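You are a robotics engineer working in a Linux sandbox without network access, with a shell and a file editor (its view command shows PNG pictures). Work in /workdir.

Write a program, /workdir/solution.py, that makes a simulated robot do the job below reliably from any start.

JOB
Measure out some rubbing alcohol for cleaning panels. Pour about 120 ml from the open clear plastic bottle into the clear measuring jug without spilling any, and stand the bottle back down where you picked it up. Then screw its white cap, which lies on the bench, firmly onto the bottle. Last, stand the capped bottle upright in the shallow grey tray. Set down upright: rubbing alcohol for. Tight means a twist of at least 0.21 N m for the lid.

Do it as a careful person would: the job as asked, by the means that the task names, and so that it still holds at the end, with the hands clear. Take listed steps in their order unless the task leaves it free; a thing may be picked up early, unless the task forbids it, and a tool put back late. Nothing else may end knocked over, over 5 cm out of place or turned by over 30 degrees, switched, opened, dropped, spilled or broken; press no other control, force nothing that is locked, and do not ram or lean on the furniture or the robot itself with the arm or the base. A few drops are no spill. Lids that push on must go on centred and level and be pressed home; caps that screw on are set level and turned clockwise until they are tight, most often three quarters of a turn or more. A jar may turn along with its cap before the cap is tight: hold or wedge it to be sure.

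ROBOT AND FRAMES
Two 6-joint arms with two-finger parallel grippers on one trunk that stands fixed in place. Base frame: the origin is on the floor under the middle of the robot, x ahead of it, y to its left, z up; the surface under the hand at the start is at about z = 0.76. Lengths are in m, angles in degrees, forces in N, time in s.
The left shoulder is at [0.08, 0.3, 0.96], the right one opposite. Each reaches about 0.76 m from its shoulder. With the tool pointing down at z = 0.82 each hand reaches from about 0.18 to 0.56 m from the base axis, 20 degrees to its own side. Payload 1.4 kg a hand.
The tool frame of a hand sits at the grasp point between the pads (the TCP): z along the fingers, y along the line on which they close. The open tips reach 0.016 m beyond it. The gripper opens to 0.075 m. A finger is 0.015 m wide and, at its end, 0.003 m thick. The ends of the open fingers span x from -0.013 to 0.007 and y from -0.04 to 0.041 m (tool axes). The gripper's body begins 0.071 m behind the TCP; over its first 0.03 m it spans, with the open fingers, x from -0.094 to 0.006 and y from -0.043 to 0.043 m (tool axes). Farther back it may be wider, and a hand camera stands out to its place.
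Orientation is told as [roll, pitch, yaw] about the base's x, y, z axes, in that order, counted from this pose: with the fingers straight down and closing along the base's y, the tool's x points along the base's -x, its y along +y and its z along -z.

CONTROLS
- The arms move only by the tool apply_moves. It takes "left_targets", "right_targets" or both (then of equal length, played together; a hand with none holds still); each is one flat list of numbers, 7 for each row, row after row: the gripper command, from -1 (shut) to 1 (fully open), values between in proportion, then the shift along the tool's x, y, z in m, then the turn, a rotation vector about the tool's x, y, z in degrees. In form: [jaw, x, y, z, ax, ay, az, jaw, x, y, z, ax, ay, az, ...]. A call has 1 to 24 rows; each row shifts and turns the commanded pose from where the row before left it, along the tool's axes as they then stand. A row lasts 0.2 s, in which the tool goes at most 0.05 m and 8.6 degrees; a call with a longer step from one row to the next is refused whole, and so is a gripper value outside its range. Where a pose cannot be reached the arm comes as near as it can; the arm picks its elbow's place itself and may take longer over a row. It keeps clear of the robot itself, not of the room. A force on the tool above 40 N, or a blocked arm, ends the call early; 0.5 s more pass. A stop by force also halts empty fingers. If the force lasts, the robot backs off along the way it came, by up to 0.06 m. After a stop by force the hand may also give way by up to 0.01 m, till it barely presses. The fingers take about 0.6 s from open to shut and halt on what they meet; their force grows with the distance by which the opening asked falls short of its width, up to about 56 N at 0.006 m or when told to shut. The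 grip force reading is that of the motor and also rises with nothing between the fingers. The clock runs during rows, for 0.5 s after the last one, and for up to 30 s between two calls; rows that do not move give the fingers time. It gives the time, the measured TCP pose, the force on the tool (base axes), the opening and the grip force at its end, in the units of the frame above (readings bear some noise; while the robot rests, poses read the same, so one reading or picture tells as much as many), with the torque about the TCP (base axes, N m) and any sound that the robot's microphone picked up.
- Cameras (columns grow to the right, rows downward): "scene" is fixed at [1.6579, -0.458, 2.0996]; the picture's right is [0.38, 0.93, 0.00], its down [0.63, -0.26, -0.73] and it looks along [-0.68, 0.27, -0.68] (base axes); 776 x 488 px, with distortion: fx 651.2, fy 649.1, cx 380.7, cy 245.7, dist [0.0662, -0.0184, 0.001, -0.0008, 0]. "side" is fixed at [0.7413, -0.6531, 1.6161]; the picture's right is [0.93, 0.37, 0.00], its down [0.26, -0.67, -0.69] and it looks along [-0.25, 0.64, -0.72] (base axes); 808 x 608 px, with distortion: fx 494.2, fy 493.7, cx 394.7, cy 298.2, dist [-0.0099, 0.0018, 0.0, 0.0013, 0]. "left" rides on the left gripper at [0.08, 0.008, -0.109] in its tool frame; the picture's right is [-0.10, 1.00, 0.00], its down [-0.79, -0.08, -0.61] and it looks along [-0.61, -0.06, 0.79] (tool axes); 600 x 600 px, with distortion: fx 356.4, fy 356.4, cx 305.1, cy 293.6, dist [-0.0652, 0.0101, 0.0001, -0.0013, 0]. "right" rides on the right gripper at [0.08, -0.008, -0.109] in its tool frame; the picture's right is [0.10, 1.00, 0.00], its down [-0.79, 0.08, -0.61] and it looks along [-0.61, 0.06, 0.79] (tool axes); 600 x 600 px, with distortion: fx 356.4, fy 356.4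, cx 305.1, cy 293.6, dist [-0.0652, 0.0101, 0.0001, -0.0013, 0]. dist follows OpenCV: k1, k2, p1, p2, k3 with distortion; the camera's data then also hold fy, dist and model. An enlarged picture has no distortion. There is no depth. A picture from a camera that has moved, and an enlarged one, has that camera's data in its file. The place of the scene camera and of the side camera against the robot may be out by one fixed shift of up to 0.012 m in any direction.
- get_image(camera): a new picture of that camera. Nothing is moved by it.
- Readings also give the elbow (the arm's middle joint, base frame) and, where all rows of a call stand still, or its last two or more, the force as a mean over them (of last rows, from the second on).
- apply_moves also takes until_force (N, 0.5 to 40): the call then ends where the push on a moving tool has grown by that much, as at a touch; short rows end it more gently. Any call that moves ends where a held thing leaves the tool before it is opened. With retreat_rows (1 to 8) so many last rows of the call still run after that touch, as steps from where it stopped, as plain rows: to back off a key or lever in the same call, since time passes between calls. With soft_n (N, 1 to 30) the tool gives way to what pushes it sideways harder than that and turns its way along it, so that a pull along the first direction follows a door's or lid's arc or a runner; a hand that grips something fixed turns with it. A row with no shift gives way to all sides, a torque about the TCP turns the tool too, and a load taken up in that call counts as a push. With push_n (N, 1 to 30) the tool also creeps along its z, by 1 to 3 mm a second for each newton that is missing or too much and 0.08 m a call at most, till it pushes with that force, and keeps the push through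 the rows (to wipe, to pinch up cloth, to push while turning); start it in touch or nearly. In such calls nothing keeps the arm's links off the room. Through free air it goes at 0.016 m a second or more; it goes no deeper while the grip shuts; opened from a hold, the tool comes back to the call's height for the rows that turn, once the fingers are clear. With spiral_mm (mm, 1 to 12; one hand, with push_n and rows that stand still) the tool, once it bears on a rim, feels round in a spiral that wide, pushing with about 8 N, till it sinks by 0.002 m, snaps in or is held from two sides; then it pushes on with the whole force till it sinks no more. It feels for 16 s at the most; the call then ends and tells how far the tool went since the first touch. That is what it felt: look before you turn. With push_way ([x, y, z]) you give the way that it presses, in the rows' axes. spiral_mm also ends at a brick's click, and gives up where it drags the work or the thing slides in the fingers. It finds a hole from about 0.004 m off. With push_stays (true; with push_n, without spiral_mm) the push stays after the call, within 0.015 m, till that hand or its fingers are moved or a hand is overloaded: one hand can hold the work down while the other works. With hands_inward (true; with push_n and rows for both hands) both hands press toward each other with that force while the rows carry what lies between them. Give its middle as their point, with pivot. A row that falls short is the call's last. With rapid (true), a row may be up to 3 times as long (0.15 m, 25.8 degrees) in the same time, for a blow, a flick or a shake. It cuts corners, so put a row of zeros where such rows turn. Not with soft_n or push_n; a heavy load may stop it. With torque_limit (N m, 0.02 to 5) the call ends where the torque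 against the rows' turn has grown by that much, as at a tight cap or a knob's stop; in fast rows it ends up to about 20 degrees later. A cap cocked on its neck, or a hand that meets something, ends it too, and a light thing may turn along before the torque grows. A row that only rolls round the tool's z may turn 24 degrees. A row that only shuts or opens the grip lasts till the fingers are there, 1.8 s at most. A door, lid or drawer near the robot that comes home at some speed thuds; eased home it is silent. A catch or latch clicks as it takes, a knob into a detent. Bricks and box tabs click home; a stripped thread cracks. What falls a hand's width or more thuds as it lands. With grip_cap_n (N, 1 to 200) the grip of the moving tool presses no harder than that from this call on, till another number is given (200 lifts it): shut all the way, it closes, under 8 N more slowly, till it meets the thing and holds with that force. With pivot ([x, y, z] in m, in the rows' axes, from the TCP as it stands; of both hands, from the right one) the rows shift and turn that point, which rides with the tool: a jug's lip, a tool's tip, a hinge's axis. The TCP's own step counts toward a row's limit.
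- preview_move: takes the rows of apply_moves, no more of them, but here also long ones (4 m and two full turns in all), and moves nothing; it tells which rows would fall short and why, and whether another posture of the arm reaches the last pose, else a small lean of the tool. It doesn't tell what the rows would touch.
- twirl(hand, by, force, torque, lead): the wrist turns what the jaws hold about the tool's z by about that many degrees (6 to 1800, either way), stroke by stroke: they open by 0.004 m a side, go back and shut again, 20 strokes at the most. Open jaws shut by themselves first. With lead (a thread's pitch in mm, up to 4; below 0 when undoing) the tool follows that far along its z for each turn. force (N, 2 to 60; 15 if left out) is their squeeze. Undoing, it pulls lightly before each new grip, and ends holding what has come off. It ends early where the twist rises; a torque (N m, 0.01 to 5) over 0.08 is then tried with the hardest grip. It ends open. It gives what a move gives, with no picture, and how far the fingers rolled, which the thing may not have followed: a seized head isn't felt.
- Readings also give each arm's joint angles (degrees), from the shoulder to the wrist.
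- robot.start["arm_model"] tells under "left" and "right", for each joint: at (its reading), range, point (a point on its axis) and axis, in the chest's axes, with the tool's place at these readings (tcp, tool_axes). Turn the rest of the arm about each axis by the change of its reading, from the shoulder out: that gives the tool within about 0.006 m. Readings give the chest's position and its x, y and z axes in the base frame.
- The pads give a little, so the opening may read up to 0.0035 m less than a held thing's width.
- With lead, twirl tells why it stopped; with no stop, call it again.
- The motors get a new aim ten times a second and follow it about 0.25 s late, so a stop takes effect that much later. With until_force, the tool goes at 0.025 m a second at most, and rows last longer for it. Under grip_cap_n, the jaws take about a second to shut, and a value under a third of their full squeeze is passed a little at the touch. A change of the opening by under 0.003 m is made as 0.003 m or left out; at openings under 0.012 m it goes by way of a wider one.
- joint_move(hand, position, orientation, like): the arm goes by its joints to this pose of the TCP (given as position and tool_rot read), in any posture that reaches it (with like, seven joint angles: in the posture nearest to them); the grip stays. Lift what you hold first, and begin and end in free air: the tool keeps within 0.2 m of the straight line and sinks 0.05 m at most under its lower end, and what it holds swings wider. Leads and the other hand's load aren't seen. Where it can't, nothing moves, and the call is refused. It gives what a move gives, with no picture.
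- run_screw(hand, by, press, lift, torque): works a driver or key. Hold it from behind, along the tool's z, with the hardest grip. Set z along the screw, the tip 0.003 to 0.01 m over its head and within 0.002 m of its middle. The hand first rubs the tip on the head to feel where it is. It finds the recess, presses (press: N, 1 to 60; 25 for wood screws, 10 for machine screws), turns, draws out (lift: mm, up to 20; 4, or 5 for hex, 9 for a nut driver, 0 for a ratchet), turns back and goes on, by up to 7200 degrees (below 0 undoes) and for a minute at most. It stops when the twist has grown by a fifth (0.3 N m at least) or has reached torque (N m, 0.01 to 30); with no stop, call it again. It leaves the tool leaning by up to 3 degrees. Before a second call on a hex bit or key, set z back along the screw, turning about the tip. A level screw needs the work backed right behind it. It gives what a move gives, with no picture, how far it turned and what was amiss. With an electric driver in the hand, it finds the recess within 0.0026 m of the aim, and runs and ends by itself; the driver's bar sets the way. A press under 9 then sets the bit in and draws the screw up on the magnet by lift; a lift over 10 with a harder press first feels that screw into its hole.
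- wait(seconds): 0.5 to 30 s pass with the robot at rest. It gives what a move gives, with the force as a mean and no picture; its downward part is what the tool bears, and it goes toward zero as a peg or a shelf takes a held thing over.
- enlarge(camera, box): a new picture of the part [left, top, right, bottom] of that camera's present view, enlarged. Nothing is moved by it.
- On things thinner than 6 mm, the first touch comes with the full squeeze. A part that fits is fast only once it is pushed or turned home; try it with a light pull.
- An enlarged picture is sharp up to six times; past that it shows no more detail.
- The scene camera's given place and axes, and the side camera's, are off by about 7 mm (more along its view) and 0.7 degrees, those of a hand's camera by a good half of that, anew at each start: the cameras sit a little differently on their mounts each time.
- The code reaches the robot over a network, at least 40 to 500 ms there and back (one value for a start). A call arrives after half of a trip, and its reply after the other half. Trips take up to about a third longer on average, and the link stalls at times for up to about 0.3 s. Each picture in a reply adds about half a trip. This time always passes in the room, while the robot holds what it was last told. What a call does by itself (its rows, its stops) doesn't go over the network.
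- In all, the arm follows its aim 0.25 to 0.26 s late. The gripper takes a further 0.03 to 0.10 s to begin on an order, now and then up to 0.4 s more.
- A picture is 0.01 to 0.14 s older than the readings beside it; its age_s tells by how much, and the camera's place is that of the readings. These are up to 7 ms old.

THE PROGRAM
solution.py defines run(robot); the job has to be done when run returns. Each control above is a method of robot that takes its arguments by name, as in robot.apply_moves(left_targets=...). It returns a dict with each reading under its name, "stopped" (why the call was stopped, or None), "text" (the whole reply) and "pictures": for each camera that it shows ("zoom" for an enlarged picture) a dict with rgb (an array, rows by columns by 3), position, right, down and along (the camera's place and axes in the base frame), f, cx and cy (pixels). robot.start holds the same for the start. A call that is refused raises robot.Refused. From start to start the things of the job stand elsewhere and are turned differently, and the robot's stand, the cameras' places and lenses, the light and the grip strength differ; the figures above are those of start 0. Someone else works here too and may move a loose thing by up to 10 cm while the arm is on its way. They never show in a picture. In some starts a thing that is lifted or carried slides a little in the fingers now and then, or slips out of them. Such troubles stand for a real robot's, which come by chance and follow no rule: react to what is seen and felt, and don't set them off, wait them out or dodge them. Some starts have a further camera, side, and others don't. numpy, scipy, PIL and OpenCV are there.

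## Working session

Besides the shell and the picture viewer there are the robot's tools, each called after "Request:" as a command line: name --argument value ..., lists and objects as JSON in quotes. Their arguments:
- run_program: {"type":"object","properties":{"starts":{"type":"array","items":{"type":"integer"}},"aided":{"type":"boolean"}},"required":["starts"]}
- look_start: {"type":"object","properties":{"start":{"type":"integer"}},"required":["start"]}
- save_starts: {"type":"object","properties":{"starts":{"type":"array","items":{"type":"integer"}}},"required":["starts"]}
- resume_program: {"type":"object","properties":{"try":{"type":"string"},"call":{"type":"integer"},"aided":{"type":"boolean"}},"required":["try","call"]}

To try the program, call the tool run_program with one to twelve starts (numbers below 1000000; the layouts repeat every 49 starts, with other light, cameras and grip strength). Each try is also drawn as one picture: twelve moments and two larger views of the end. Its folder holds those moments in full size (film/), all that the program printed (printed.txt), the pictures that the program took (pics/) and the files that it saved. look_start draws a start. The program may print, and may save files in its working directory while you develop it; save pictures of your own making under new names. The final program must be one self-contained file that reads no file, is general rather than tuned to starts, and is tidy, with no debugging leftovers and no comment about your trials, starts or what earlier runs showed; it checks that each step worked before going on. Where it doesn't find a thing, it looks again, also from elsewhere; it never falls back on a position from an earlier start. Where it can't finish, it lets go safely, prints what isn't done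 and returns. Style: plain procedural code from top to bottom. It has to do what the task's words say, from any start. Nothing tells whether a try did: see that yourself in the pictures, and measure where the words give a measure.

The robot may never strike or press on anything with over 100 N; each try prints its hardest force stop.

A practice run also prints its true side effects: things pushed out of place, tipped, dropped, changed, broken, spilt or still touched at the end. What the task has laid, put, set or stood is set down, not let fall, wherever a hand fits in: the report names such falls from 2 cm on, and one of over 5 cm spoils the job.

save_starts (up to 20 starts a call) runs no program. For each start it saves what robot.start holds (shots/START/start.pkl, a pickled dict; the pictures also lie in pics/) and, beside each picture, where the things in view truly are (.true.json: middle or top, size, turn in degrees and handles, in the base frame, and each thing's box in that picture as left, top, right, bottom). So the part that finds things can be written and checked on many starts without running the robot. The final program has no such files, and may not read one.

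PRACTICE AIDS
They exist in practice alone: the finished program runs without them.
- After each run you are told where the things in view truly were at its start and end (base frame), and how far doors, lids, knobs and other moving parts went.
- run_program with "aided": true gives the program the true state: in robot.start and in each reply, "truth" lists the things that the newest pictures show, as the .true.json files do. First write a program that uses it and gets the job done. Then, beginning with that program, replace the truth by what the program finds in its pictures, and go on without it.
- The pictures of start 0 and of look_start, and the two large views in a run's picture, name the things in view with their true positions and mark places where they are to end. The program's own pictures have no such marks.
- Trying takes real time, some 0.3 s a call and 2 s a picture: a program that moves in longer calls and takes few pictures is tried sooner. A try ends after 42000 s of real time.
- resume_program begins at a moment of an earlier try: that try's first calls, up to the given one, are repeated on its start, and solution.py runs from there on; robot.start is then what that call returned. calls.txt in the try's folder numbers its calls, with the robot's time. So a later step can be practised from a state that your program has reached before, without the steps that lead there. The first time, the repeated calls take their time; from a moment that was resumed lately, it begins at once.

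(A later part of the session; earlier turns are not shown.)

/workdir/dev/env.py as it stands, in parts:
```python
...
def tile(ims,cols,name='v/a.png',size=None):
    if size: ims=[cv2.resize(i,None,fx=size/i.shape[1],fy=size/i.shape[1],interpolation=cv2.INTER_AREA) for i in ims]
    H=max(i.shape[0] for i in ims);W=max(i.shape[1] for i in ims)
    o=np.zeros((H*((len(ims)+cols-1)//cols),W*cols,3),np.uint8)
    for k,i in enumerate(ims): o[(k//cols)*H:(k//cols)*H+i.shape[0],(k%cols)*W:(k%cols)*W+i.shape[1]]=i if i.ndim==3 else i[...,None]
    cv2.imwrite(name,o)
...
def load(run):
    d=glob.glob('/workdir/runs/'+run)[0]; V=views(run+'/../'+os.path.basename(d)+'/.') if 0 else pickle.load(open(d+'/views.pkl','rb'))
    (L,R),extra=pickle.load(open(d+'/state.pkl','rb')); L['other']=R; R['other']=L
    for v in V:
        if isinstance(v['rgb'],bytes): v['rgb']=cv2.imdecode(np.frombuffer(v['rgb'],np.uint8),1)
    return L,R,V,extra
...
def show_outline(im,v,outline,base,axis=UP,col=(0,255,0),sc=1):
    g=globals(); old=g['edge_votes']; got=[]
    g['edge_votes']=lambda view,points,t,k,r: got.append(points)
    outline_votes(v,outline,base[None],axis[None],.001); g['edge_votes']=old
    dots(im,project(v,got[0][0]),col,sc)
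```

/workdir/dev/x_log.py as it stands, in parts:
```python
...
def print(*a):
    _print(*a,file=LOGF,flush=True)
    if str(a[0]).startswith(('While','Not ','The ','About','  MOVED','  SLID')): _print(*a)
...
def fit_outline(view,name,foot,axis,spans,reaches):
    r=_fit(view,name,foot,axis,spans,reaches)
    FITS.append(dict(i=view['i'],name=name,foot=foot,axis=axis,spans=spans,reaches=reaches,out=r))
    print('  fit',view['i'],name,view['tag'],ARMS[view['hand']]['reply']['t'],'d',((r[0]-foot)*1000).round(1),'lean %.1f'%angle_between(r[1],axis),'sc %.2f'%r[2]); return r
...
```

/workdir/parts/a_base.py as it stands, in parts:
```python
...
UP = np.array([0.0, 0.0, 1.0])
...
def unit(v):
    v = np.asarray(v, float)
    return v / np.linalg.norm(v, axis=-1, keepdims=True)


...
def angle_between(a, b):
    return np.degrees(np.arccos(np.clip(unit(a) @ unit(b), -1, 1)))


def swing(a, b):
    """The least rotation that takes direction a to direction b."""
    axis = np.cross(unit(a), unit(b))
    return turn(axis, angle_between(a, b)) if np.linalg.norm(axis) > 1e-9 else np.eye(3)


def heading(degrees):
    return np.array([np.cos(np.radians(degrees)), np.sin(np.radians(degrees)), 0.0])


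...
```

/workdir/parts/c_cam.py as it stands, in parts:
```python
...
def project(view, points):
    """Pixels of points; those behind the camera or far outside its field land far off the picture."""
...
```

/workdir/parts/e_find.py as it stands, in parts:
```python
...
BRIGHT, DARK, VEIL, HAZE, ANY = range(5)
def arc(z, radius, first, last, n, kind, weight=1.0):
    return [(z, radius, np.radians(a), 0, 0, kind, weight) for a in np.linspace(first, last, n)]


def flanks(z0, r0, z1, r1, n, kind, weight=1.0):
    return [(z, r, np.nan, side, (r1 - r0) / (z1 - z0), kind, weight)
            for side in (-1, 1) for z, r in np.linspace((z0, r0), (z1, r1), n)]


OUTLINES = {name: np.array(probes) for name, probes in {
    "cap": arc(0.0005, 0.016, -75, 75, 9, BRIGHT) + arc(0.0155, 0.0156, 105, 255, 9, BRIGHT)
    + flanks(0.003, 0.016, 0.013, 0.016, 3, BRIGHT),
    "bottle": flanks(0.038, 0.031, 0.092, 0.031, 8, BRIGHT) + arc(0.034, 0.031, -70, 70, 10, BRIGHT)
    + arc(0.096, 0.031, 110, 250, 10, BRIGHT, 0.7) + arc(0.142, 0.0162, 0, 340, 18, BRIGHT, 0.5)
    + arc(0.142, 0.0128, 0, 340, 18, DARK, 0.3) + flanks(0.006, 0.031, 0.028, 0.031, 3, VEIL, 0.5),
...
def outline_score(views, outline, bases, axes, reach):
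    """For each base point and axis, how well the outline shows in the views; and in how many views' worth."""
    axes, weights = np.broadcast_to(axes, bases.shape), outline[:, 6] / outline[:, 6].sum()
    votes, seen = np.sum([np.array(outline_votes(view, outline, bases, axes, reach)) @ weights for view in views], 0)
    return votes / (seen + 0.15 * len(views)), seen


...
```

```bash
cd /workdir; cat > dev/lg.py <<'E'
exec(open('/workdir/dev/env.py').read())
def loadlog(run,decode=True):
    d=glob.glob('/workdir/runs/'+run)[0]
    V,F,T,A=pickle.load(open(d+'/log.pkl','rb'))
    if decode:
        for v in V:
            v['rgb']=cv2.imdecode(np.frombuffer(v['rgb'],np.uint8),1); v['free']=cv2.imdecode(np.frombuffer(v['free'],np.uint8),0)
    return V,F,T,A
def tru(reply,k):
    for t in reply.get('truth',[]):
        if t['name'].startswith(k) and 'centre' in t: return t
E
cat > /tmp/a.py <<'E'
exec(open('/workdir/dev/lg.py').read())
V,F,T,A=loadlog('018_start1',False)
for t,h,st,r,sent,poses in T:
    if h=='right' and 95<t<330:
        b=tru(r,'rubb'); (p,R),held=poses['right']
        print(t,st[1:4],'gap',r['right_finger_gap'],r['right_finger_force'],'F',r['right_wrist_force'],'p',p.round(3),b and (R.T@(np.array(b['centre'])-p)*1000).round(1),b and (b['centre'][2],b['tilt']),r['stopped'] and 'STOP')
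E
python3 /tmp/a.py | cut -c1-220 | head -90
```

```text
97.1 ['make_gauge', 'pour'] gap 0.075 0.1 F [-0.3, -0.3, 1.5] p [0.373 0.116 0.951] [-189.1   23.5  219.5] (0.992, 63) None
98.4 ['make_gauge', 'pour'] gap 0.075 0.0 F [-0.1, -1.2, 0.8] p [0.373 0.116 0.951] [-189.2   23.6  219.7] (0.992, 63) None
114.4 ['play', 'go', 'pour'] gap 0.075 0.1 F [-0.5, 2.1, -3.1] p [ 0.324 -0.361  1.073] [-344.   569.3  266.7] (1.01, 6) None
141.4 ['set_jaw', 'pick_up', 'screw_cap'] gap 0.075 0.0 F [-0.2, 0.1, -1.1] p [ 0.324 -0.362  1.074] [-206.7  224.9  386.7] (0.839, 0) None
145.2 ['play', 'go', 'look_up'] gap 0.075 0.1 F [-7.4, -3.3, -2.6] p [ 0.497 -0.07   0.992] [-10.3  -9.  188.2] (0.839, 0) None
149.8 ['play', 'go', 'go_to'] gap 0.075 0.1 F [0.8, 0.9, 2.9] p [ 0.532 -0.06   0.865] [ 7.1 -1.  77.6] (0.839, 0) None
150.8 ['play', 'follow', 'move'] gap 0.075 0.1 F [3.8, 2.5, -1.8] p [ 0.531 -0.062  0.862] [ 3.   1.2 79.2] (0.839, 0) None
152.5 ['play', 'follow', 'move'] gap 0.075 0.1 F [3.4, 2.9, -3.8] p [ 0.523 -0.066  0.853] [-10.3   1.3  85.3] (0.839, 0) None
153.7 ['play', 'follow', 'move'] gap 0.075 0.0 F [3.3, 2.1, -2.8] p [ 0.525 -0.065  0.863] [ 1.7  1.2 85.6] (0.839, 0) None
156.2 ['play', 'follow', 'move'] gap 0.075 0.0 F [-6.7, -2.8, 3.3] p [ 0.593 -0.033  0.862] [20.5  2.9 12.4] (0.839, 0) None
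157.5 ['play', 'follow', 'move'] gap 0.075 0.1 F [-4.3, -1.0, 1.2] p [ 0.592 -0.033  0.847] [5.3 2.2 9.7] (0.839, 0) None
158.6 ['play', 'follow', 'move'] gap 0.075 0.1 F [-5.0, -3.1, 1.9] p [ 0.593 -0.031  0.848] [7.5 1.4 8.4] (0.839, 0) None
161.6 ['set_jaw', 'pick_up', 'screw_cap'] gap 0.0587 21.9 F [-2.8, -1.2, 1.0] p [ 0.593 -0.031  0.848] [6.8 1.6 8.4] (0.839, 0) None
163.2 ['play', 'follow', 'move'] gap 0.0586 21.6 F [4.2, 1.7, -4.9] p [ 0.587 -0.034  0.85 ] [8.7 1.6 9.1] (0.839, 1) None
165.7 ['play', 'follow', 'move'] gap 0.0586 20.9 F [0.1, -0.9, -5.6] p [ 0.589 -0.035  0.903] [7.8 0.8 9.1] (0.893, 1) None
169.3 ['play', 'go', 'go_to'] gap 0.0232 0.0 F [2.5, 0.4, -1.4] p [ 0.57  -0.096  0.933] [76.6 34.6 64.9] (0.839, 1) STOP
174.1 ['set_jaw', 'regroup'] gap 0.075 0.0 F [-0.3, 0.7, 0.3] p [ 0.571 -0.097  0.933] [76.3 36.2 61.8] (0.84, 1) None
178.4 ['play', 'go', 'regroup'] gap 0.075 0.0 F [2.2, -0.5, 0.4] p [ 0.32  -0.358  1.076] [-191.9  201.2  381.2] (0.839, 1) None
196.4 ['play', 'go', 'survey'] gap 0.075 0.1 F [-3.4, -1.8, -4.2] p [ 0.356 -0.302  1.053] [-143.9  250.9  280.3] (0.839, 1) None
199.5 ['play', 'go', 'survey'] gap 0.075 0.1 F [-6.5, 2.5, -4.6] p [ 0.421 -0.418  1.04 ] [-328.7  224.2  209. ] (0.839, 1) None
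203.8 ['play', 'go', 'survey'] gap 0.075 0.1 F [-3.4, -1.1, -1.6] p [ 0.461 -0.103  1.039] [-11.8 -10.  241.4] (0.839, 1) None
207.6 ['play', 'go', 'survey'] gap 0.075 0.1 F [3.6, 0.3, 1.5] p [ 0.386 -0.136  1.038] [-94.  -46.7 276.2] (0.839, 1) None
211.3 ['play', 'go', 'survey'] gap 0.075 0.0 F [1.9, 2.9, 0.6] p [ 0.32  -0.361  1.081] [-189.7  201.4  386.9] (0.839, 1) None
214.6 ['set_jaw', 'pick_up', 'screw_cap'] gap 0.075 0.0 F [3.7, -0.3, 2.0] p [ 0.32  -0.361  1.081] [-187.4  200.7  385.4] (0.839, 1) None
218.2 ['play', 'go', 'look_up'] gap 0.075 0.1 F [-2.5, -1.1, -0.3] p [ 0.473 -0.095  0.989] [-25.1 -13.1 192. ] (0.839, 1) None
223.0 ['play', 'go', 'go_to'] gap 0.075 0.0 F [0.0, 0.7, 3.9] p [ 0.522 -0.081  0.869] [11.   0.1 78.5] (0.839, 1) None
224.3 ['play', 'follow', 'move'] gap 0.075 0.0 F [2.0, 1.2, 1.0] p [ 0.516 -0.087  0.861] [ 1.   3.6 82.3] (0.839, 1) None
226.0 ['play', 'follow', 'move'] gap 0.075 0.1 F [2.0, 1.4, -1.2] p [ 0.516 -0.091  0.859] [-2.1  3.3 85. ] (0.839, 1) None
227.0 ['play', 'follow', 'move'] gap 0.075 0.0 F [0.6, -0.3, -0.3] p [ 0.514 -0.092  0.859] [-3.2  4.2 84.8] (0.839, 1) None
228.1 ['play', 'follow', 'move'] gap 0.075 0.1 F [0.1, -0.7, -0.2] p [ 0.515 -0.091  0.864] [ 2.3  4.4 87.2] (0.839, 1) None
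230.6 ['play', 'follow', 'move'] gap 0.075 0.0 F [-3.3, -2.7, 1.6] p [ 0.582 -0.058  0.859] [17.6  1.4 12.7] (0.839, 1) None
231.9 ['play', 'follow', 'move'] gap 0.075 0.1 F [-2.7, -2.0, 1.2] p [ 0.584 -0.058  0.847] [5.9 4.6 8.5] (0.839, 0) None
232.9 ['play', 'follow', 'move'] gap 0.075 0.0 F [-2.3, -0.1, -0.1] p [ 0.584 -0.058  0.847] [5.2 4.6 6.1] (0.84, 1) None
234.0 ['play', 'follow', 'move'] gap 0.075 0.0 F [-2.3, -1.0, 0.2] p [ 0.584 -0.058  0.847] [5.5 4.6 8.6] (0.839, 1) None
235.8 ['play', 'follow', 'move'] gap 0.075 0.0 F [-0.1, -0.5, -2.1] p [ 0.583 -0.057  0.845] [3.  4.2 9.8] (0.839, 1) None
236.9 ['play', 'follow', 'move'] gap 0.075 0.1 F [-0.6, -0.3, 0.4] p [ 0.586 -0.054  0.85 ] [9.1 1.7 6.8] (0.839, 1) None
239.4 ['set_jaw', 'pick_up', 'screw_cap'] gap 0.0578 21.9 F [-1.1, -0.7, 0.2] p [ 0.585 -0.053  0.85 ] [ 9.6 -0.4  5.4] (0.839, 0) None
241.1 ['play', 'follow', 'move'] gap 0.0578 21.4 F [5.2, 1.6, -6.4] p [ 0.579 -0.057  0.855] [10.8  1.6  5.4] (0.843, 4) None
243.6 ['play', 'follow', 'move'] gap 0.0578 21.8 F [-1.8, -1.8, -5.3] p [ 0.581 -0.054  0.909] [10.2  0.   5.6] (0.898, 1) None
246.4 ['play', 'go', 'go_to'] gap 0.0307 0.1 F [1.0, 1.2, 1.2] p [ 0.567 -0.104  0.938] [84.  34.3 66.2] (0.839, 0) STOP
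251.3 ['set_jaw', 'regroup'] gap 0.0746 0.0 F [-0.5, 0.2, 0.3] p [ 0.567 -0.103  0.938] [84.1 33.6 65.9] (0.839, 0) None
255.6 ['play', 'go', 'regroup'] gap 0.0746 0.0 F [-2.9, 1.6, -5.0] p [ 0.321 -0.36   1.076] [-189.6  195.9  381.6] (0.839, 0) None
274.0 ['play', 'go', 'survey'] gap 0.0746 0.1 F [-2.8, -0.5, -1.5] p [ 0.356 -0.302  1.053] [-147.1  242.7  281.9] (0.839, 0) None
277.1 ['play', 'go', 'survey'] gap 0.0746 0.0 F [-1.8, 2.0, -1.2] p [ 0.421 -0.415  1.04 ] [-326.   218.3  208.9] (0.839, 0) None
281.5 ['play', 'go', 'survey'] gap 0.0746 0.1 F [-4.0, -1.6, -1.8] p [ 0.461 -0.105  1.039] [-12.5 -12.  240.6] (0.839, 0) None
285.3 ['play', 'go', 'survey'] gap 0.0746 0.1 F [4.4, 1.3, 2.4] p [ 0.387 -0.136  1.039] [-88.1 -48.3 276.7] (0.839, 0) None
289.1 ['play', 'go', 'survey'] gap 0.0746 0.0 F [3.4, 0.4, 2.5] p [ 0.317 -0.357  1.08 ] [-191.5  192.   385.7] (0.839, 0) None
292.0 ['set_jaw', 'pick_up', 'screw_cap'] gap 0.0746 0.0 F [2.2, -0.4, 1.1] p [ 0.317 -0.358  1.08 ] [-191.2  192.   386.5] (0.839, 0) None
295.6 ['play', 'go', 'look_up'] gap 0.0746 0.2 F [-4.8, -2.7, -0.5] p [ 0.481 -0.099  0.99 ] [-17.2  -7.3 188.4] (0.839, 0) None
300.4 ['play', 'go', 'go_to'] gap 0.0746 0.1 F [0.0, -0.7, 2.9] p [ 0.52  -0.085  0.864] [ 5.5 -0.8 77.5] (0.839, 0) None
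301.5 ['play', 'follow', 'move'] gap 0.0746 0.1 F [3.6, 1.9, -1.7] p [ 0.516 -0.088  0.859] [-1.3  0.2 81. ] (0.839, 0) None
302.6 ['play', 'follow', 'move'] gap 0.0746 0.1 F [1.1, 1.9, -3.7] p [ 0.516 -0.089  0.859] [-1.5  0.6 81.2] (0.839, 0) None
303.6 ['play', 'follow', 'move'] gap 0.0746 0.0 F [1.9, 1.8, -3.9] p [ 0.516 -0.089  0.861] [ 0.4  1.7 81.5] (0.839, 0) None
305.2 ['play', 'follow', 'move'] gap 0.0746 0.2 F [2.8, 2.2, -2.9] p [ 0.517 -0.092  0.864] [ 4.3  5.  83.1] (0.839, 0) None
307.8 ['play', 'follow', 'move'] gap 0.0746 0.1 F [-3.8, -2.5, 1.4] p [ 0.583 -0.062  0.863] [21.4  5.  12.1] (0.839, 0) None
309.0 ['play', 'follow', 'move'] gap 0.0746 0.1 F [-2.7, -0.6, 1.1] p [ 0.583 -0.062  0.845] [4.4 4.4 7.8] (0.839, 0) None
310.1 ['play', 'follow', 'move'] gap 0.0746 0.0 F [-4.3, -1.8, 2.0] p [ 0.585 -0.06   0.847] [7.1 3.8 6.2] (0.839, 0) None
311.1 ['play', 'follow', 'move'] gap 0.0746 0.0 F [2.0, 1.9, -0.2] p [ 0.585 -0.06   0.848] [7.5 3.9 6.3] (0.839, 0) None
312.7 ['play', 'follow', 'move'] gap 0.0746 0.0 F [0.3, 0.0, -0.2] p [ 0.584 -0.06   0.847] [6.9 2.8 6.9] (0.839, 0) None
315.2 ['set_jaw', 'pick_up', 'screw_cap'] gap 0.0586 21.1 F [1.1, 1.8, 0.6] p [ 0.584 -0.06   0.848] [7.2 2.1 6.5] (0.839, 0) None
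317.0 ['play', 'follow', 'move'] gap 0.0586 20.9 F [6.8, 3.0, -7.5] p [ 0.576 -0.063  0.851] [9.  1.2 6.8] (0.84, 3) None
320.2 ['play', 'follow', 'move'] gap 0.0313 0.0 F [1.4, 0.5, 1.1] p [ 0.586 -0.059  0.927] [87.5  1.  12.2] (0.839, 0) STOP
325.2 ['set_jaw', 'regroup'] gap 0.0748 0.1 F [0.1, -0.2, -0.3] p [ 0.586 -0.059  0.927] [87.6  1.2 12.2] (0.839, 0) None
329.7 ['play', 'go', 'regroup'] gap 0.0748 0.1 F [0.6, 0.6, -2.3] p [ 0.32  -0.359  1.076] [-183.4  192.2  376. ] (0.839, 0) None
```

```bash
cd /workdir; cat > /tmp/a.py <<'E'
exec(open('/workdir/dev/lg.py').read())
ims=[]
for run in ('018_start0','018_start1'):
    V,F,T,A=loadlog(run)
    ids=[f['i'] for f in F if f['name']=='collar']
    print(run,ids,[V[i]['tag'] for i in ids][:8], V[ids[0]]['rgb'].shape)
    k=[i for i in ids if 'seat_cap' in V[i]['tag']]
    for i in [k[0],k[-2],k[-1],ids[-1]]:
        ims.append(bgr(V[i])[::-1,::-1].copy())
tile(ims,4,size=400)
E
python3 /tmp/a.py
```

```text
018_start0 [25, 26, 27, 28, 29, 30, 31, 32, 33, 34, 35] ['see_neck<see_cap<seat_cap<screw_cap', 'see_neck<see_cap<seat_cap<screw_cap', 'see_neck<see_cap<seat_cap<screw_cap', 'see_neck<see_cap<seat_cap<screw_cap', 'see_neck<see_cap<seat_cap<screw_cap', 'see_neck<see_cap<tighten<screw_cap', 'see_neck<see_cap<tighten<screw_cap', 'see_neck<see_cap<tighten<screw_cap'] (600, 600, 3)
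018_start1 [60, 61, 62, 63, 64, 65, 66, 67, 68, 69, 70] ['see_neck<see_cap<seat_cap<screw_cap', 'see_neck<see_cap<seat_cap<screw_cap', 'see_neck<see_cap<seat_cap<screw_cap', 'see_neck<see_cap<seat_cap<screw_cap', 'see_neck<see_cap<seat_cap<screw_cap', 'see_neck<see_cap<tighten<screw_cap', 'see_neck<see_cap<tighten<screw_cap', 'see_neck<see_cap<tighten<screw_cap'] (600, 600, 3)
```

View /workdir/v/a.png

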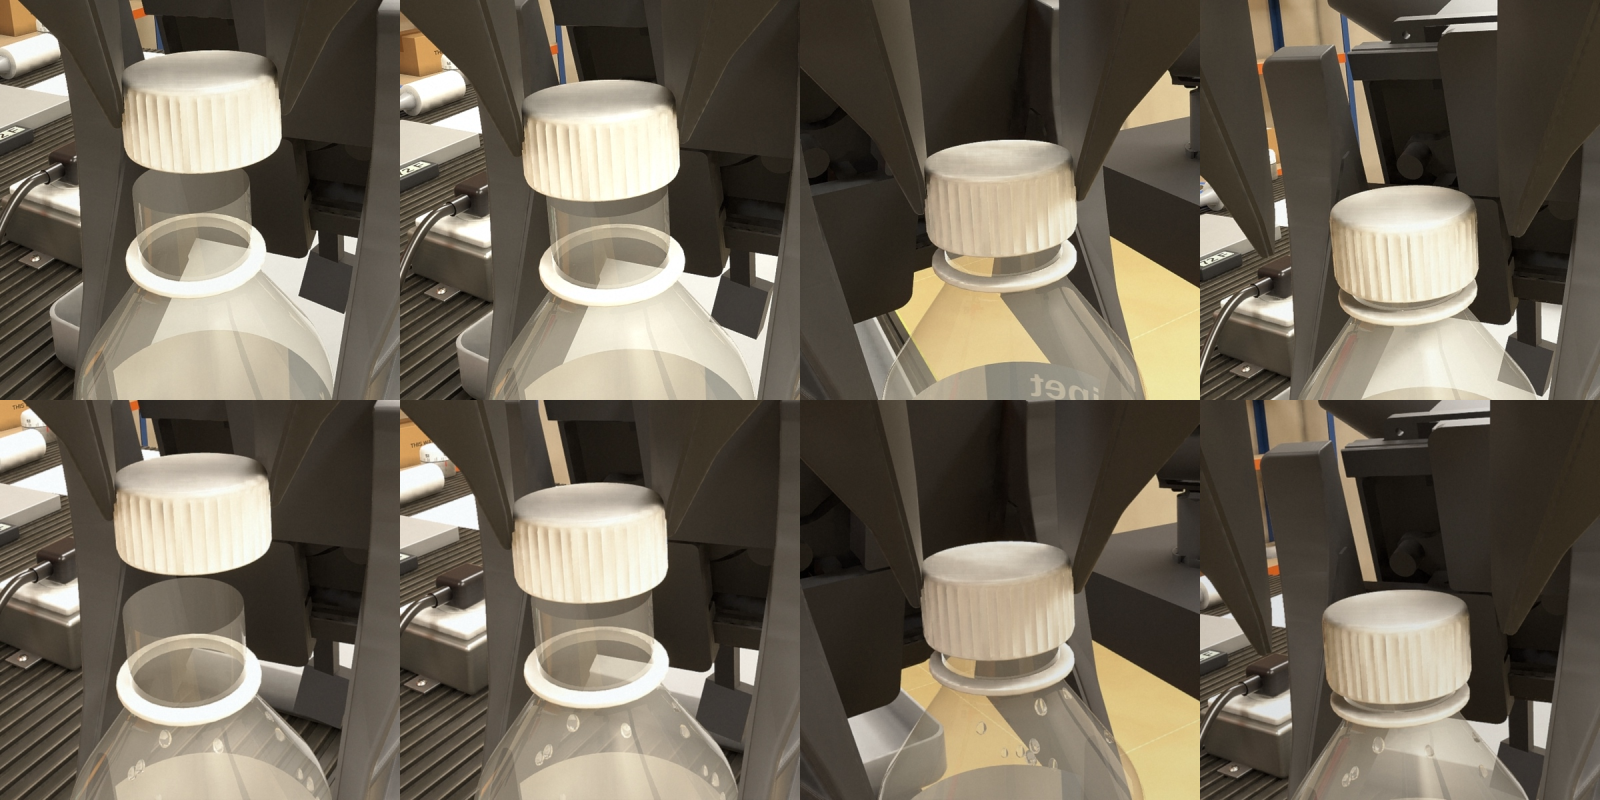

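```bash
cd /workdir; cat > /tmp/a.py <<'E'
exec(open('/workdir/dev/lg.py').read())
def hide_cap(view,foot,axis):
    ring=np.array([0.0165*heading(a)+z*UP for a in range(0,360,15) for z in (-0.0005,0.016)])@swing(UP,axis).T
    cv2.fillConvexPoly(view['free'],cv2.convexHull(project(view,foot+ring).astype(np.int32)),0)
OUTLINES['collar']=np.array(arc(0.1408, 0.016, -85, 85, 20, BRIGHT) + arc(0.1428, 0.016, 95, 125, 4, BRIGHT)
    + arc(0.1428, 0.016, 235, 265, 4, BRIGHT) + arc(0.143, 0.013, -70, 70, 12, DARK, 0.5))
ims=[]
rnd=np.random.default_rng(0)
for run in ('018_start0','018_start1'):
    V,F,T,A=loadlog(run)
    ids=[f['i'] for f in F if f['name']=='collar']; good=None
    for i in ids:
        v=V[i]; fc=[f for f in F if f['i']==i and f['name']=='near cap'][0]; fb=[f for f in F if f['i']==i and f['name']=='collar'][0]
        t=v['truth']; ht=(t['lid']['centre'][2]-.008)-(t['rub']['centre'][2]-.079)
        res=[]
        for k in range(3):
            v['free'][:]=1
            foot,axis,sc=fit_outline(v,'near cap',fc['out'][0]+rnd.normal(0,.003,3),fc['axis'],[0.006,0.006,0.006,0.04,0.06],[.004,.003,.002,.0012,.0008,.0006,.0006])
            hide_cap(v,foot,axis)
            b,up,sb=fit_outline(v,'collar',foot-ht*fb['axis']+rnd.normal(0,.003,3),fb['axis'],[0.008,0.008,0.006,0,0],[.003,.002,.0015,.0012,.0008,.0006,.0006])
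            h=(foot-b)@up; res.append('h%+.1f o%.1f l%.1f %.2f %.2f'%((h-ht)*1000,1000*np.linalg.norm(foot-b-h*up),angle_between(axis,up),sc,sb))
        print(i,'%.0f'%(ht*1000),' | '.join(res))
        if i in (ids[1],ids[4],ids[6],ids[-1]):
            im=bgr(v); show_outline(im,v,OUTLINES['near cap'],foot,axis,(255,0,0)); show_outline(im,v,OUTLINES['collar'],b,up,(0,0,255)); ims.append(im[::-1,::-1].copy())
tile(ims,4,size=400)
E
python3 /tmp/a.py
```

```text
25 170 h+0.3 o6.4 l0.1 0.61 0.44 | h+0.9 o7.1 l0.2 0.60 0.43 | h+0.8 o7.3 l0.5 0.59 0.43
26 161 h+2.8 o0.7 l0.5 0.62 0.46 | h+2.1 o1.4 l0.4 0.61 0.46 | h+2.5 o0.8 l0.5 0.62 0.46
27 158 h+2.0 o1.2 l0.6 0.60 0.47 | h+1.1 o1.1 l0.6 0.60 0.47 | h+1.4 o0.9 l0.6 0.59 0.48
28 162 h+2.4 o3.0 l0.1 0.61 0.47 | h+1.5 o1.6 l0.2 0.60 0.46 | h+0.8 o0.9 l0.1 0.60 0.45
29 148 h-9.9 o11.0 l1.1 0.53 0.20 | h+0.6 o1.1 l1.4 0.54 0.28 | h-2.2 o6.3 l0.3 0.54 0.28
30 147 h-10.4 o5.7 l1.9 0.59 0.20 | h+2.2 o2.8 l1.5 0.61 0.43 | h+2.9 o4.3 l1.7 0.60 0.44
31 147 h+1.5 o3.2 l0.7 0.58 0.47 | h+1.5 o2.5 l0.5 0.59 0.46 | h+1.6 o2.7 l0.4 0.59 0.47
32 147 h+1.2 o3.2 l0.8 0.59 0.47 | h-0.8 o0.8 l0.6 0.59 0.48 | h+0.2 o1.6 l1.1 0.57 0.49
33 146 h-0.8 o1.3 l0.1 0.59 0.51 | h-0.0 o0.3 l0.4 0.59 0.50 | h-0.3 o0.4 l0.5 0.59 0.50
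34 146 h-0.0 o0.8 l0.2 0.56 0.50 | h-0.2 o0.3 l0.2 0.56 0.51 | h+1.3 o3.2 l0.3 0.57 0.50
35 146 h+0.3 o1.2 l0.6 0.60 0.51 | h+1.4 o3.5 l0.3 0.59 0.51 | h+0.4 o1.3 l0.3 0.60 0.51
60 170 h+2.4 o3.0 l0.7 0.63 0.53 | h+2.3 o3.1 l0.7 0.63 0.52 | h+2.4 o2.9 l1.0 0.62 0.54
61 161 h+2.7 o4.0 l0.3 0.61 0.51 | h+2.2 o3.4 l0.4 0.61 0.52 | h+1.0 o1.5 l0.3 0.61 0.49
62 164 h+3.3 o0.6 l0.9 0.61 0.50 | h+2.3 o1.9 l1.0 0.62 0.51 | h+2.6 o1.0 l0.8 0.61 0.51
63 162 h+1.9 o1.7 l0.3 0.61 0.52 | h+2.2 o2.6 l0.4 0.60 0.52 | h+2.1 o2.3 l0.4 0.62 0.52
64 148 h-8.3 o7.8 l0.8 0.54 0.28 | h+0.2 o1.8 l0.3 0.56 0.30 | h+2.8 o5.2 l0.4 0.54 0.37
65 147 h+2.4 o3.8 l0.9 0.58 0.44 | h+2.9 o4.7 l1.0 0.58 0.45 | h+2.4 o3.5 l0.8 0.58 0.42
66 147 h+2.4 o5.1 l1.4 0.57 0.47 | h+2.2 o4.1 l0.3 0.56 0.47 | h+1.3 o3.5 l1.7 0.56 0.48
67 146 h+0.1 o0.5 l1.0 0.57 0.49 | h+1.8 o2.3 l0.9 0.57 0.47 | h+0.8 o0.7 l1.0 0.57 0.47
68 146 h-0.2 o0.3 l1.1 0.57 0.51 | h+0.9 o2.1 l0.6 0.56 0.50 | h-1.3 o1.8 l0.8 0.57 0.52
69 145 h+0.7 o1.1 l1.7 0.55 0.50 | h+0.1 o0.8 l0.9 0.57 0.50 | h+0.0 o0.8 l0.9 0.57 0.50
70 146 h-0.5 o0.3 l1.0 0.57 0.49 | h-0.5 o0.3 l1.0 0.58 0.49 | h-0.7 o0.4 l0.9 0.58 0.49
```

View /workdir/v/a.png

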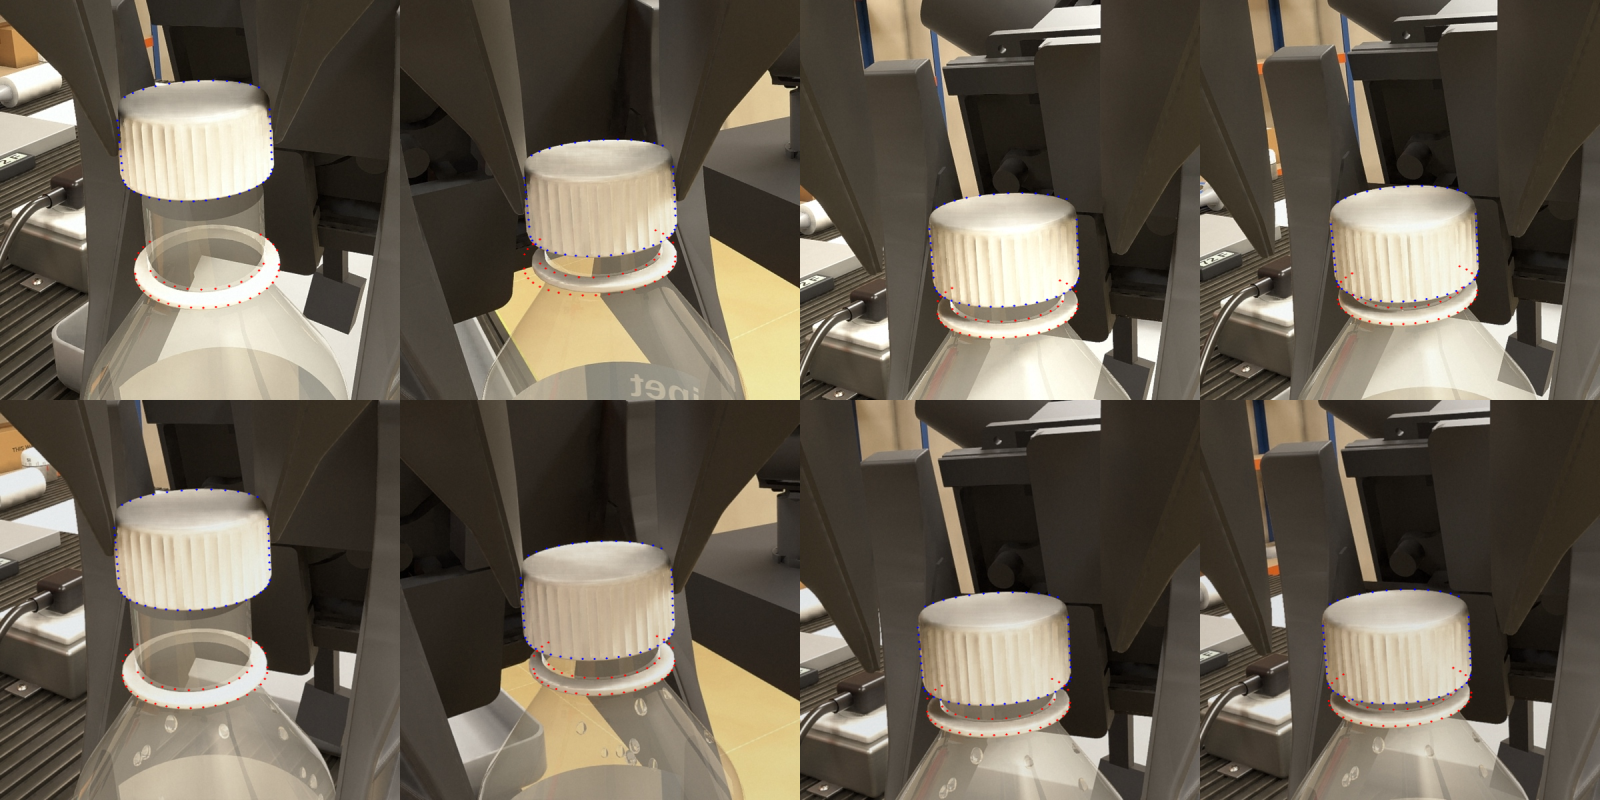

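```bash
cd /workdir; cat > /tmp/a.py <<'E'
exec(open('/workdir/dev/lg.py').read())
ims=[]
for run,i in (('018_start1',60),('018_start1',70)):
    V,F,T,A=loadlog(run); v=V[i]
    im=bgr(v)[::-1,::-1]
    y0=60 if i==60 else 200
    x0=100 if i==60 else 110
    ims.append(cv2.resize(im[y0:y0+400+(40 if i==60 else 0)][-400:,x0:x0+360],None,fx=2.1,fy=2.1,interpolation=cv2.INTER_CUBIC))
    f=[f for f in F if f['i']==i and f['name']=='near cap'][0]['out']; d=v['C']-f[0]; print(np.linalg.norm(d),90-angle_between(d,f[1]),v['f'])
tile(ims,2)
E
python3 /tmp/a.py
```

```text
0.14469640202116746 20.800747340015775 1014.4
0.1479308451977828 20.067278436173737 986.2
```

View /workdir/v/a.png

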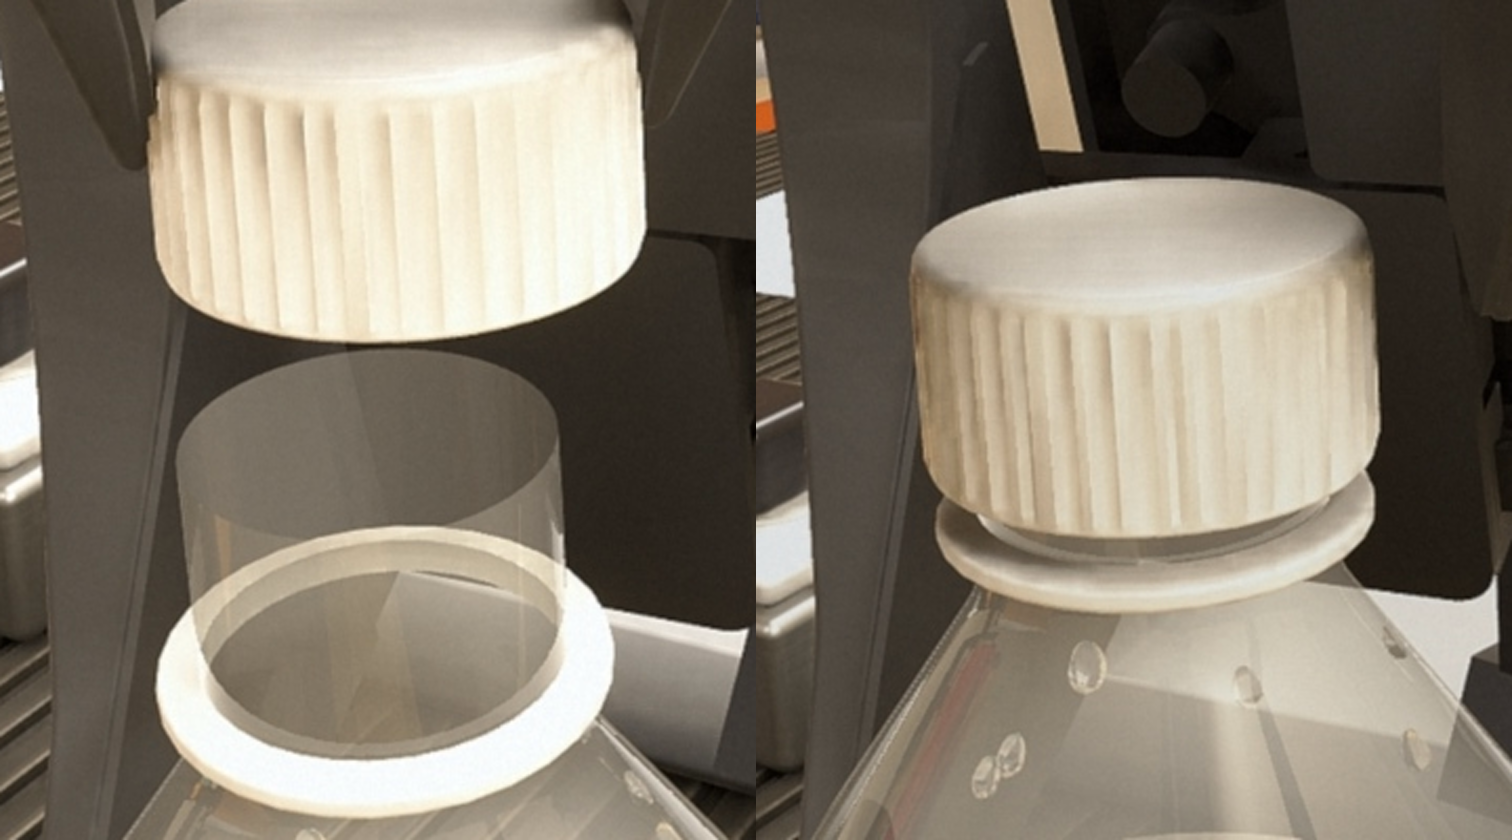

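```bash
cd /workdir; cat > /tmp/a.py <<'E'
exec(open('/workdir/dev/lg.py').read())
def hide_cap(view,foot,axis):
    ring=np.array([0.0165*heading(a)+z*UP for a in range(0,360,15) for z in (-0.0003,0.016)])@swing(UP,axis).T
    cv2.fillConvexPoly(view['free'],cv2.convexHull(project(view,foot+ring).astype(np.int32)),0)
def capo(x): return np.array(arc(0.0, 0.016+x[0], -80, 80, 20, BRIGHT) + arc(0.016+x[1], 0.0156+x[2], 110, 250, 12, BRIGHT, 0.7)+ flanks(0.002, 0.016, 0.013, 0.016, 8, BRIGHT))
def colo(x): return np.array(arc(0.1412, 0.016+x[0], -80, 80, 20, BRIGHT) + arc(0.1428+x[1], 0.016+x[0], 95, 265, 16, BRIGHT,.7)
    + arc(0.143+x[2], 0.013+x[3], -70, 70, 12, DARK, 0.5)+flanks(.148,.0132+x[4],.157,.0132+x[4],4,ANY,.7)+arc(.158+x[5],.0132+x[4],100,260,8,ANY,.7))
FINE=[.004,.003,.002,.0012,.0008,.0005,.0003,.0002,.0002]
data=[]
for run in ('018_start0','018_start1'):
    V,F,T,A=loadlog(run)
    for i in [f['i'] for f in F if f['name']=='collar']:
        v=V[i]; fc=[f for f in F if f['i']==i and f['name']=='near cap'][0]; fb=[f for f in F if f['i']==i and f['name']=='collar'][0]
        t=v['truth']; ht=(t['lid']['centre'][2]-.008)-(t['rub']['centre'][2]-.079)
        data.append(dict(v=v,cap=(fc['out'][0],fc['axis']),up=fb['axis'],ht=ht))
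xc=np.zeros(3); xb=np.zeros(6)
def polish(v,o,foot,axis,free):
    f=lambda x:-outline_score([v],o,(foot+x[:3]*.001)[None],unit(axis+free*np.r_[x[3:]*.02,0])[None],.0002)[0][0]
    return f
for it in range(4):
    OUTLINES['near cap']=capo(xc); OUTLINES['collar']=colo(xb)
    for d in data:
        v=d['v']; v['free'][:]=1
        d['cap']=fit_outline(v,'near cap',*d['cap'],[0.003,0.003,0.003,0.04,0.06],FINE[2:])[:2]
    r=minimize(lambda x:-np.mean([outline_score([d['v']],capo(x*.001),d['cap'][0][None],d['cap'][1][None],.0003)[0][0] for d in data]),xc*1000,method='Powell',options=dict(xtol=.02,maxiter=3)); xc=r.x*.001
    for d in data:
        v=d['v']; hide_cap(v,*d['cap'])
        d['b']=fit_outline(v,'collar',d['b'][0] if 'b' in d else d['cap'][0]-d['ht']*d['up'],d['up'],[0.003,0.003,0.002,0,0],FINE[3:])
    r2=minimize(lambda x:-np.mean([outline_score([d['v']],colo(x*.001),d['b'][0][None],d['b'][1][None],.0003)[0][0] for d in data]),xb*1000,method='Powell',options=dict(xtol=.02,maxiter=3)); xb=r2.x*.001
    print(r.x,r.fun,r2.x,r2.fun)
for d in data:
    foot,axis=d['cap']; b,up,sb=d['b']; h=(foot-b)@up; o=foot-b-h*up; fw=unit(np.r_[(foot-d['v']['C'])[:2],0]); t=d['v']['truth']
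    ot=np.array(t['lid']['centre'])-t['rub']['centre']; ot-=up*(ot@up)
    print(d['v']['i'],'%.0f h%+.1f depth %.1f side %.1f (true~ %.1f %.1f) lean %.1f sc %.2f'%(d['ht']*1e3,(h-d['ht'])*1e3,o@fw*1e3,o@np.cross(UP,fw)*1e3,ot@fw*1e3,ot@np.cross(UP,fw)*1e3,angle_between(axis,up),sb))
E
time python3 /tmp/a.py
```

```text
[-0.0658  0.2325 -0.8572] -0.56668041974825 [-0.0811  0.0999  5.7908  2.9639 -0.1966  0.9119] -0.42307460461798063
[-0.0923  0.274  -1.1147] -0.5719447268891547 [-0.1125  0.111   5.9331  2.9413 -0.2148  0.9539] -0.42936864156591265
[-0.11    0.2479 -1.095 ] -0.5726014119659658 [-0.1462  0.1591  5.9332  2.9222 -0.249   1.0163] -0.42980871364437423
[-0.1372  0.2213 -1.1309] -0.5758364723883038 [-0.1692  0.1642  5.9083  2.8862 -0.2593  1.0095] -0.42961314397856715
25 170 h+1.2 depth -7.0 side -3.2 (true~ -6.6 -2.8) lean 1.6 sc 0.36
26 161 h+2.4 depth 0.7 side 0.8 (true~ 1.4 1.1) lean 1.3 sc 0.36
27 158 h+1.6 depth 0.3 side 0.8 (true~ 0.0 0.9) lean 1.2 sc 0.37
28 162 h+1.5 depth -1.4 side 0.7 (true~ -1.4 0.8) lean 1.0 sc 0.38
29 148 h+3.8 depth -6.5 side 0.8 (true~ 1.2 0.2) lean 1.6 sc 0.32
30 147 h+3.2 depth -3.9 side -0.1 (true~ 0.8 -0.9) lean 1.7 sc 0.44
31 147 h+2.3 depth -3.2 side -0.1 (true~ -1.1 -0.5) lean 0.3 sc 0.47
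32 147 h+2.1 depth -3.9 side 0.0 (true~ -0.7 -0.7) lean 1.0 sc 0.47
33 146 h+2.7 depth -4.3 side -0.0 (true~ -0.9 -0.5) lean 0.4 sc 0.46
34 146 h+2.1 depth -3.6 side -0.0 (true~ -1.5 -0.3) lean 0.9 sc 0.45
35 146 h+2.4 depth -4.1 side -0.2 (true~ -2.2 -0.3) lean 0.9 sc 0.45
60 170 h+2.4 depth 0.3 side -2.9 (true~ 0.8 -2.3) lean 0.9 sc 0.38
61 161 h+1.6 depth -2.0 side -1.0 (true~ -1.4 -0.6) lean 0.5 sc 0.35
62 164 h+2.6 depth 1.4 side 0.5 (true~ 2.1 0.5) lean 0.6 sc 0.35
63 162 h+1.1 depth -0.4 side -0.1 (true~ -0.2 0.9) lean 0.6 sc 0.34
64 148 h+3.5 depth -6.3 side 0.7 (true~ 0.3 0.9) lean 0.8 sc 0.34
65 147 h+3.3 depth -4.3 side -0.1 (true~ 0.9 0.2) lean 1.0 sc 0.43
66 147 h+2.2 depth -3.5 side 0.0 (true~ 0.3 -0.5) lean 1.4 sc 0.45
67 146 h+2.7 depth -3.8 side -0.0 (true~ -0.3 -0.2) lean 1.1 sc 0.45
68 146 h+1.5 depth -2.7 side -0.0 (true~ 0.7 -0.2) lean 1.2 sc 0.45
69 145 h+2.2 depth -2.6 side -0.1 (true~ 1.1 -0.2) lean 1.1 sc 0.44
70 146 h+1.3 depth -2.7 side -0.1 (true~ 0.8 -0.0) lean 1.3 sc 0.43
real	0m20.432s
user	0m20.081s
sys	0m0.503s
```

```bash
cd /workdir; python3 - <<'E'
s=open('/tmp/a.py').read()
s=s.replace("xc=np.zeros(3); xb=np.zeros(6)","xc=np.array([-.1,.25,-1.1])*.001; xb=np.array([-.15,.15,0,0,-.25,1])*.001")
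s=s.replace("for d in data]),xb*1000,method='Powell',options=dict(xtol=.02,maxiter=3))","for d in data if d['ht']>.155]),xb*1000,method='Nelder-Mead',options=dict(xatol=.02,initial_simplex=xb*1000+np.r_[np.zeros((1,6)),np.eye(6)*.3]))")
s=s.replace("d['b']=fit_outline(v,'collar',d['b'][0] if 'b' in d else d['cap'][0]-d['ht']*d['up'],d['up'],[0.003,0.003,0.002,0,0],FINE[3:])",
 "d['b']=fit_outline(v,'collar',d['cap'][0]-d['ht']*d['up'],d['up'],[0.007,0.007,0.005,0,0],FINE) if d['ht']>.155 else fit_outline(v,'collar',d['cap'][0]-.152*d['up'],d['up'],[0.0005,0.0005,0.008,0,0],FINE[2:])")
s=s.replace("range(4)","range(3)")
open('/tmp/a.py','w').write(s)
E
time python3 /tmp/a.py
```

```text
[-0.0972  0.2208 -1.0949] -0.5706179309960236 [-0.1557  0.0868 -0.549  -0.6855 -0.2916  0.8804] -0.43263729575915455
[-0.1075  0.1967 -1.1084] -0.5757473899746052 [-0.1681  0.0776 -0.4881 -0.6307 -0.3123  0.8784] -0.4342060620968762
[-0.134   0.1688 -1.1083] -0.5770448398685054 [-0.1792  0.0295 -0.5083 -0.6237 -0.3436  0.805 ] -0.43428812696086905
25 170 h+0.8 depth -6.4 side -3.2 (true~ -6.6 -2.8) lean 1.6 sc 0.37
26 161 h+2.0 depth 1.1 side 0.7 (true~ 1.4 1.1) lean 1.4 sc 0.35
27 158 h+1.3 depth 0.6 side 0.8 (true~ 0.0 0.9) lean 1.2 sc 0.40
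28 162 h+1.1 depth -0.6 side 0.6 (true~ -1.4 0.8) lean 0.7 sc 0.40
29 148 h+0.4 depth -0.1 side -0.0 (true~ 1.2 0.2) lean 1.7 sc 0.19
30 147 h+1.3 depth -0.4 side -0.1 (true~ 0.8 -0.9) lean 1.6 sc 0.35
31 147 h+0.9 depth -0.3 side -0.1 (true~ -1.1 -0.5) lean 0.5 sc 0.35
32 147 h+0.3 depth -0.3 side 0.0 (true~ -0.7 -0.7) lean 1.0 sc 0.34
33 146 h+0.7 depth -0.3 side -0.1 (true~ -0.9 -0.5) lean 0.6 sc 0.36
34 146 h+0.5 depth -0.3 side -0.1 (true~ -1.5 -0.3) lean 1.0 sc 0.35
35 146 h+0.5 depth -0.4 side -0.2 (true~ -2.2 -0.3) lean 1.1 sc 0.31
60 170 h+1.9 depth 0.6 side -2.9 (true~ 0.8 -2.3) lean 1.2 sc 0.40
61 161 h+0.9 depth -1.0 side -1.1 (true~ -1.4 -0.6) lean 0.4 sc 0.38
62 164 h+1.8 depth 2.5 side 0.4 (true~ 2.1 0.5) lean 0.7 sc 0.38
63 162 h+0.3 depth 0.7 side -0.2 (true~ -0.2 0.9) lean 0.4 sc 0.36
64 148 h+0.8 depth 0.0 side -0.1 (true~ 0.3 0.9) lean 0.9 sc 0.24
65 147 h+1.3 depth -0.3 side -0.1 (true~ 0.9 0.2) lean 0.8 sc 0.33
66 147 h+0.7 depth -0.2 side 0.0 (true~ 0.3 -0.5) lean 1.2 sc 0.35
67 146 h+1.0 depth -0.2 side -0.1 (true~ -0.3 -0.2) lean 0.9 sc 0.34
68 146 h+0.3 depth -0.3 side -0.0 (true~ 0.7 -0.2) lean 1.0 sc 0.37
69 145 h+1.2 depth -0.3 side -0.1 (true~ 1.1 -0.2) lean 1.0 sc 0.35
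70 146 h+0.1 depth -0.2 side -0.1 (true~ 0.8 -0.0) lean 1.1 sc 0.35
real	0m14.319s
user	0m13.919s
sys	0m0.548s
```

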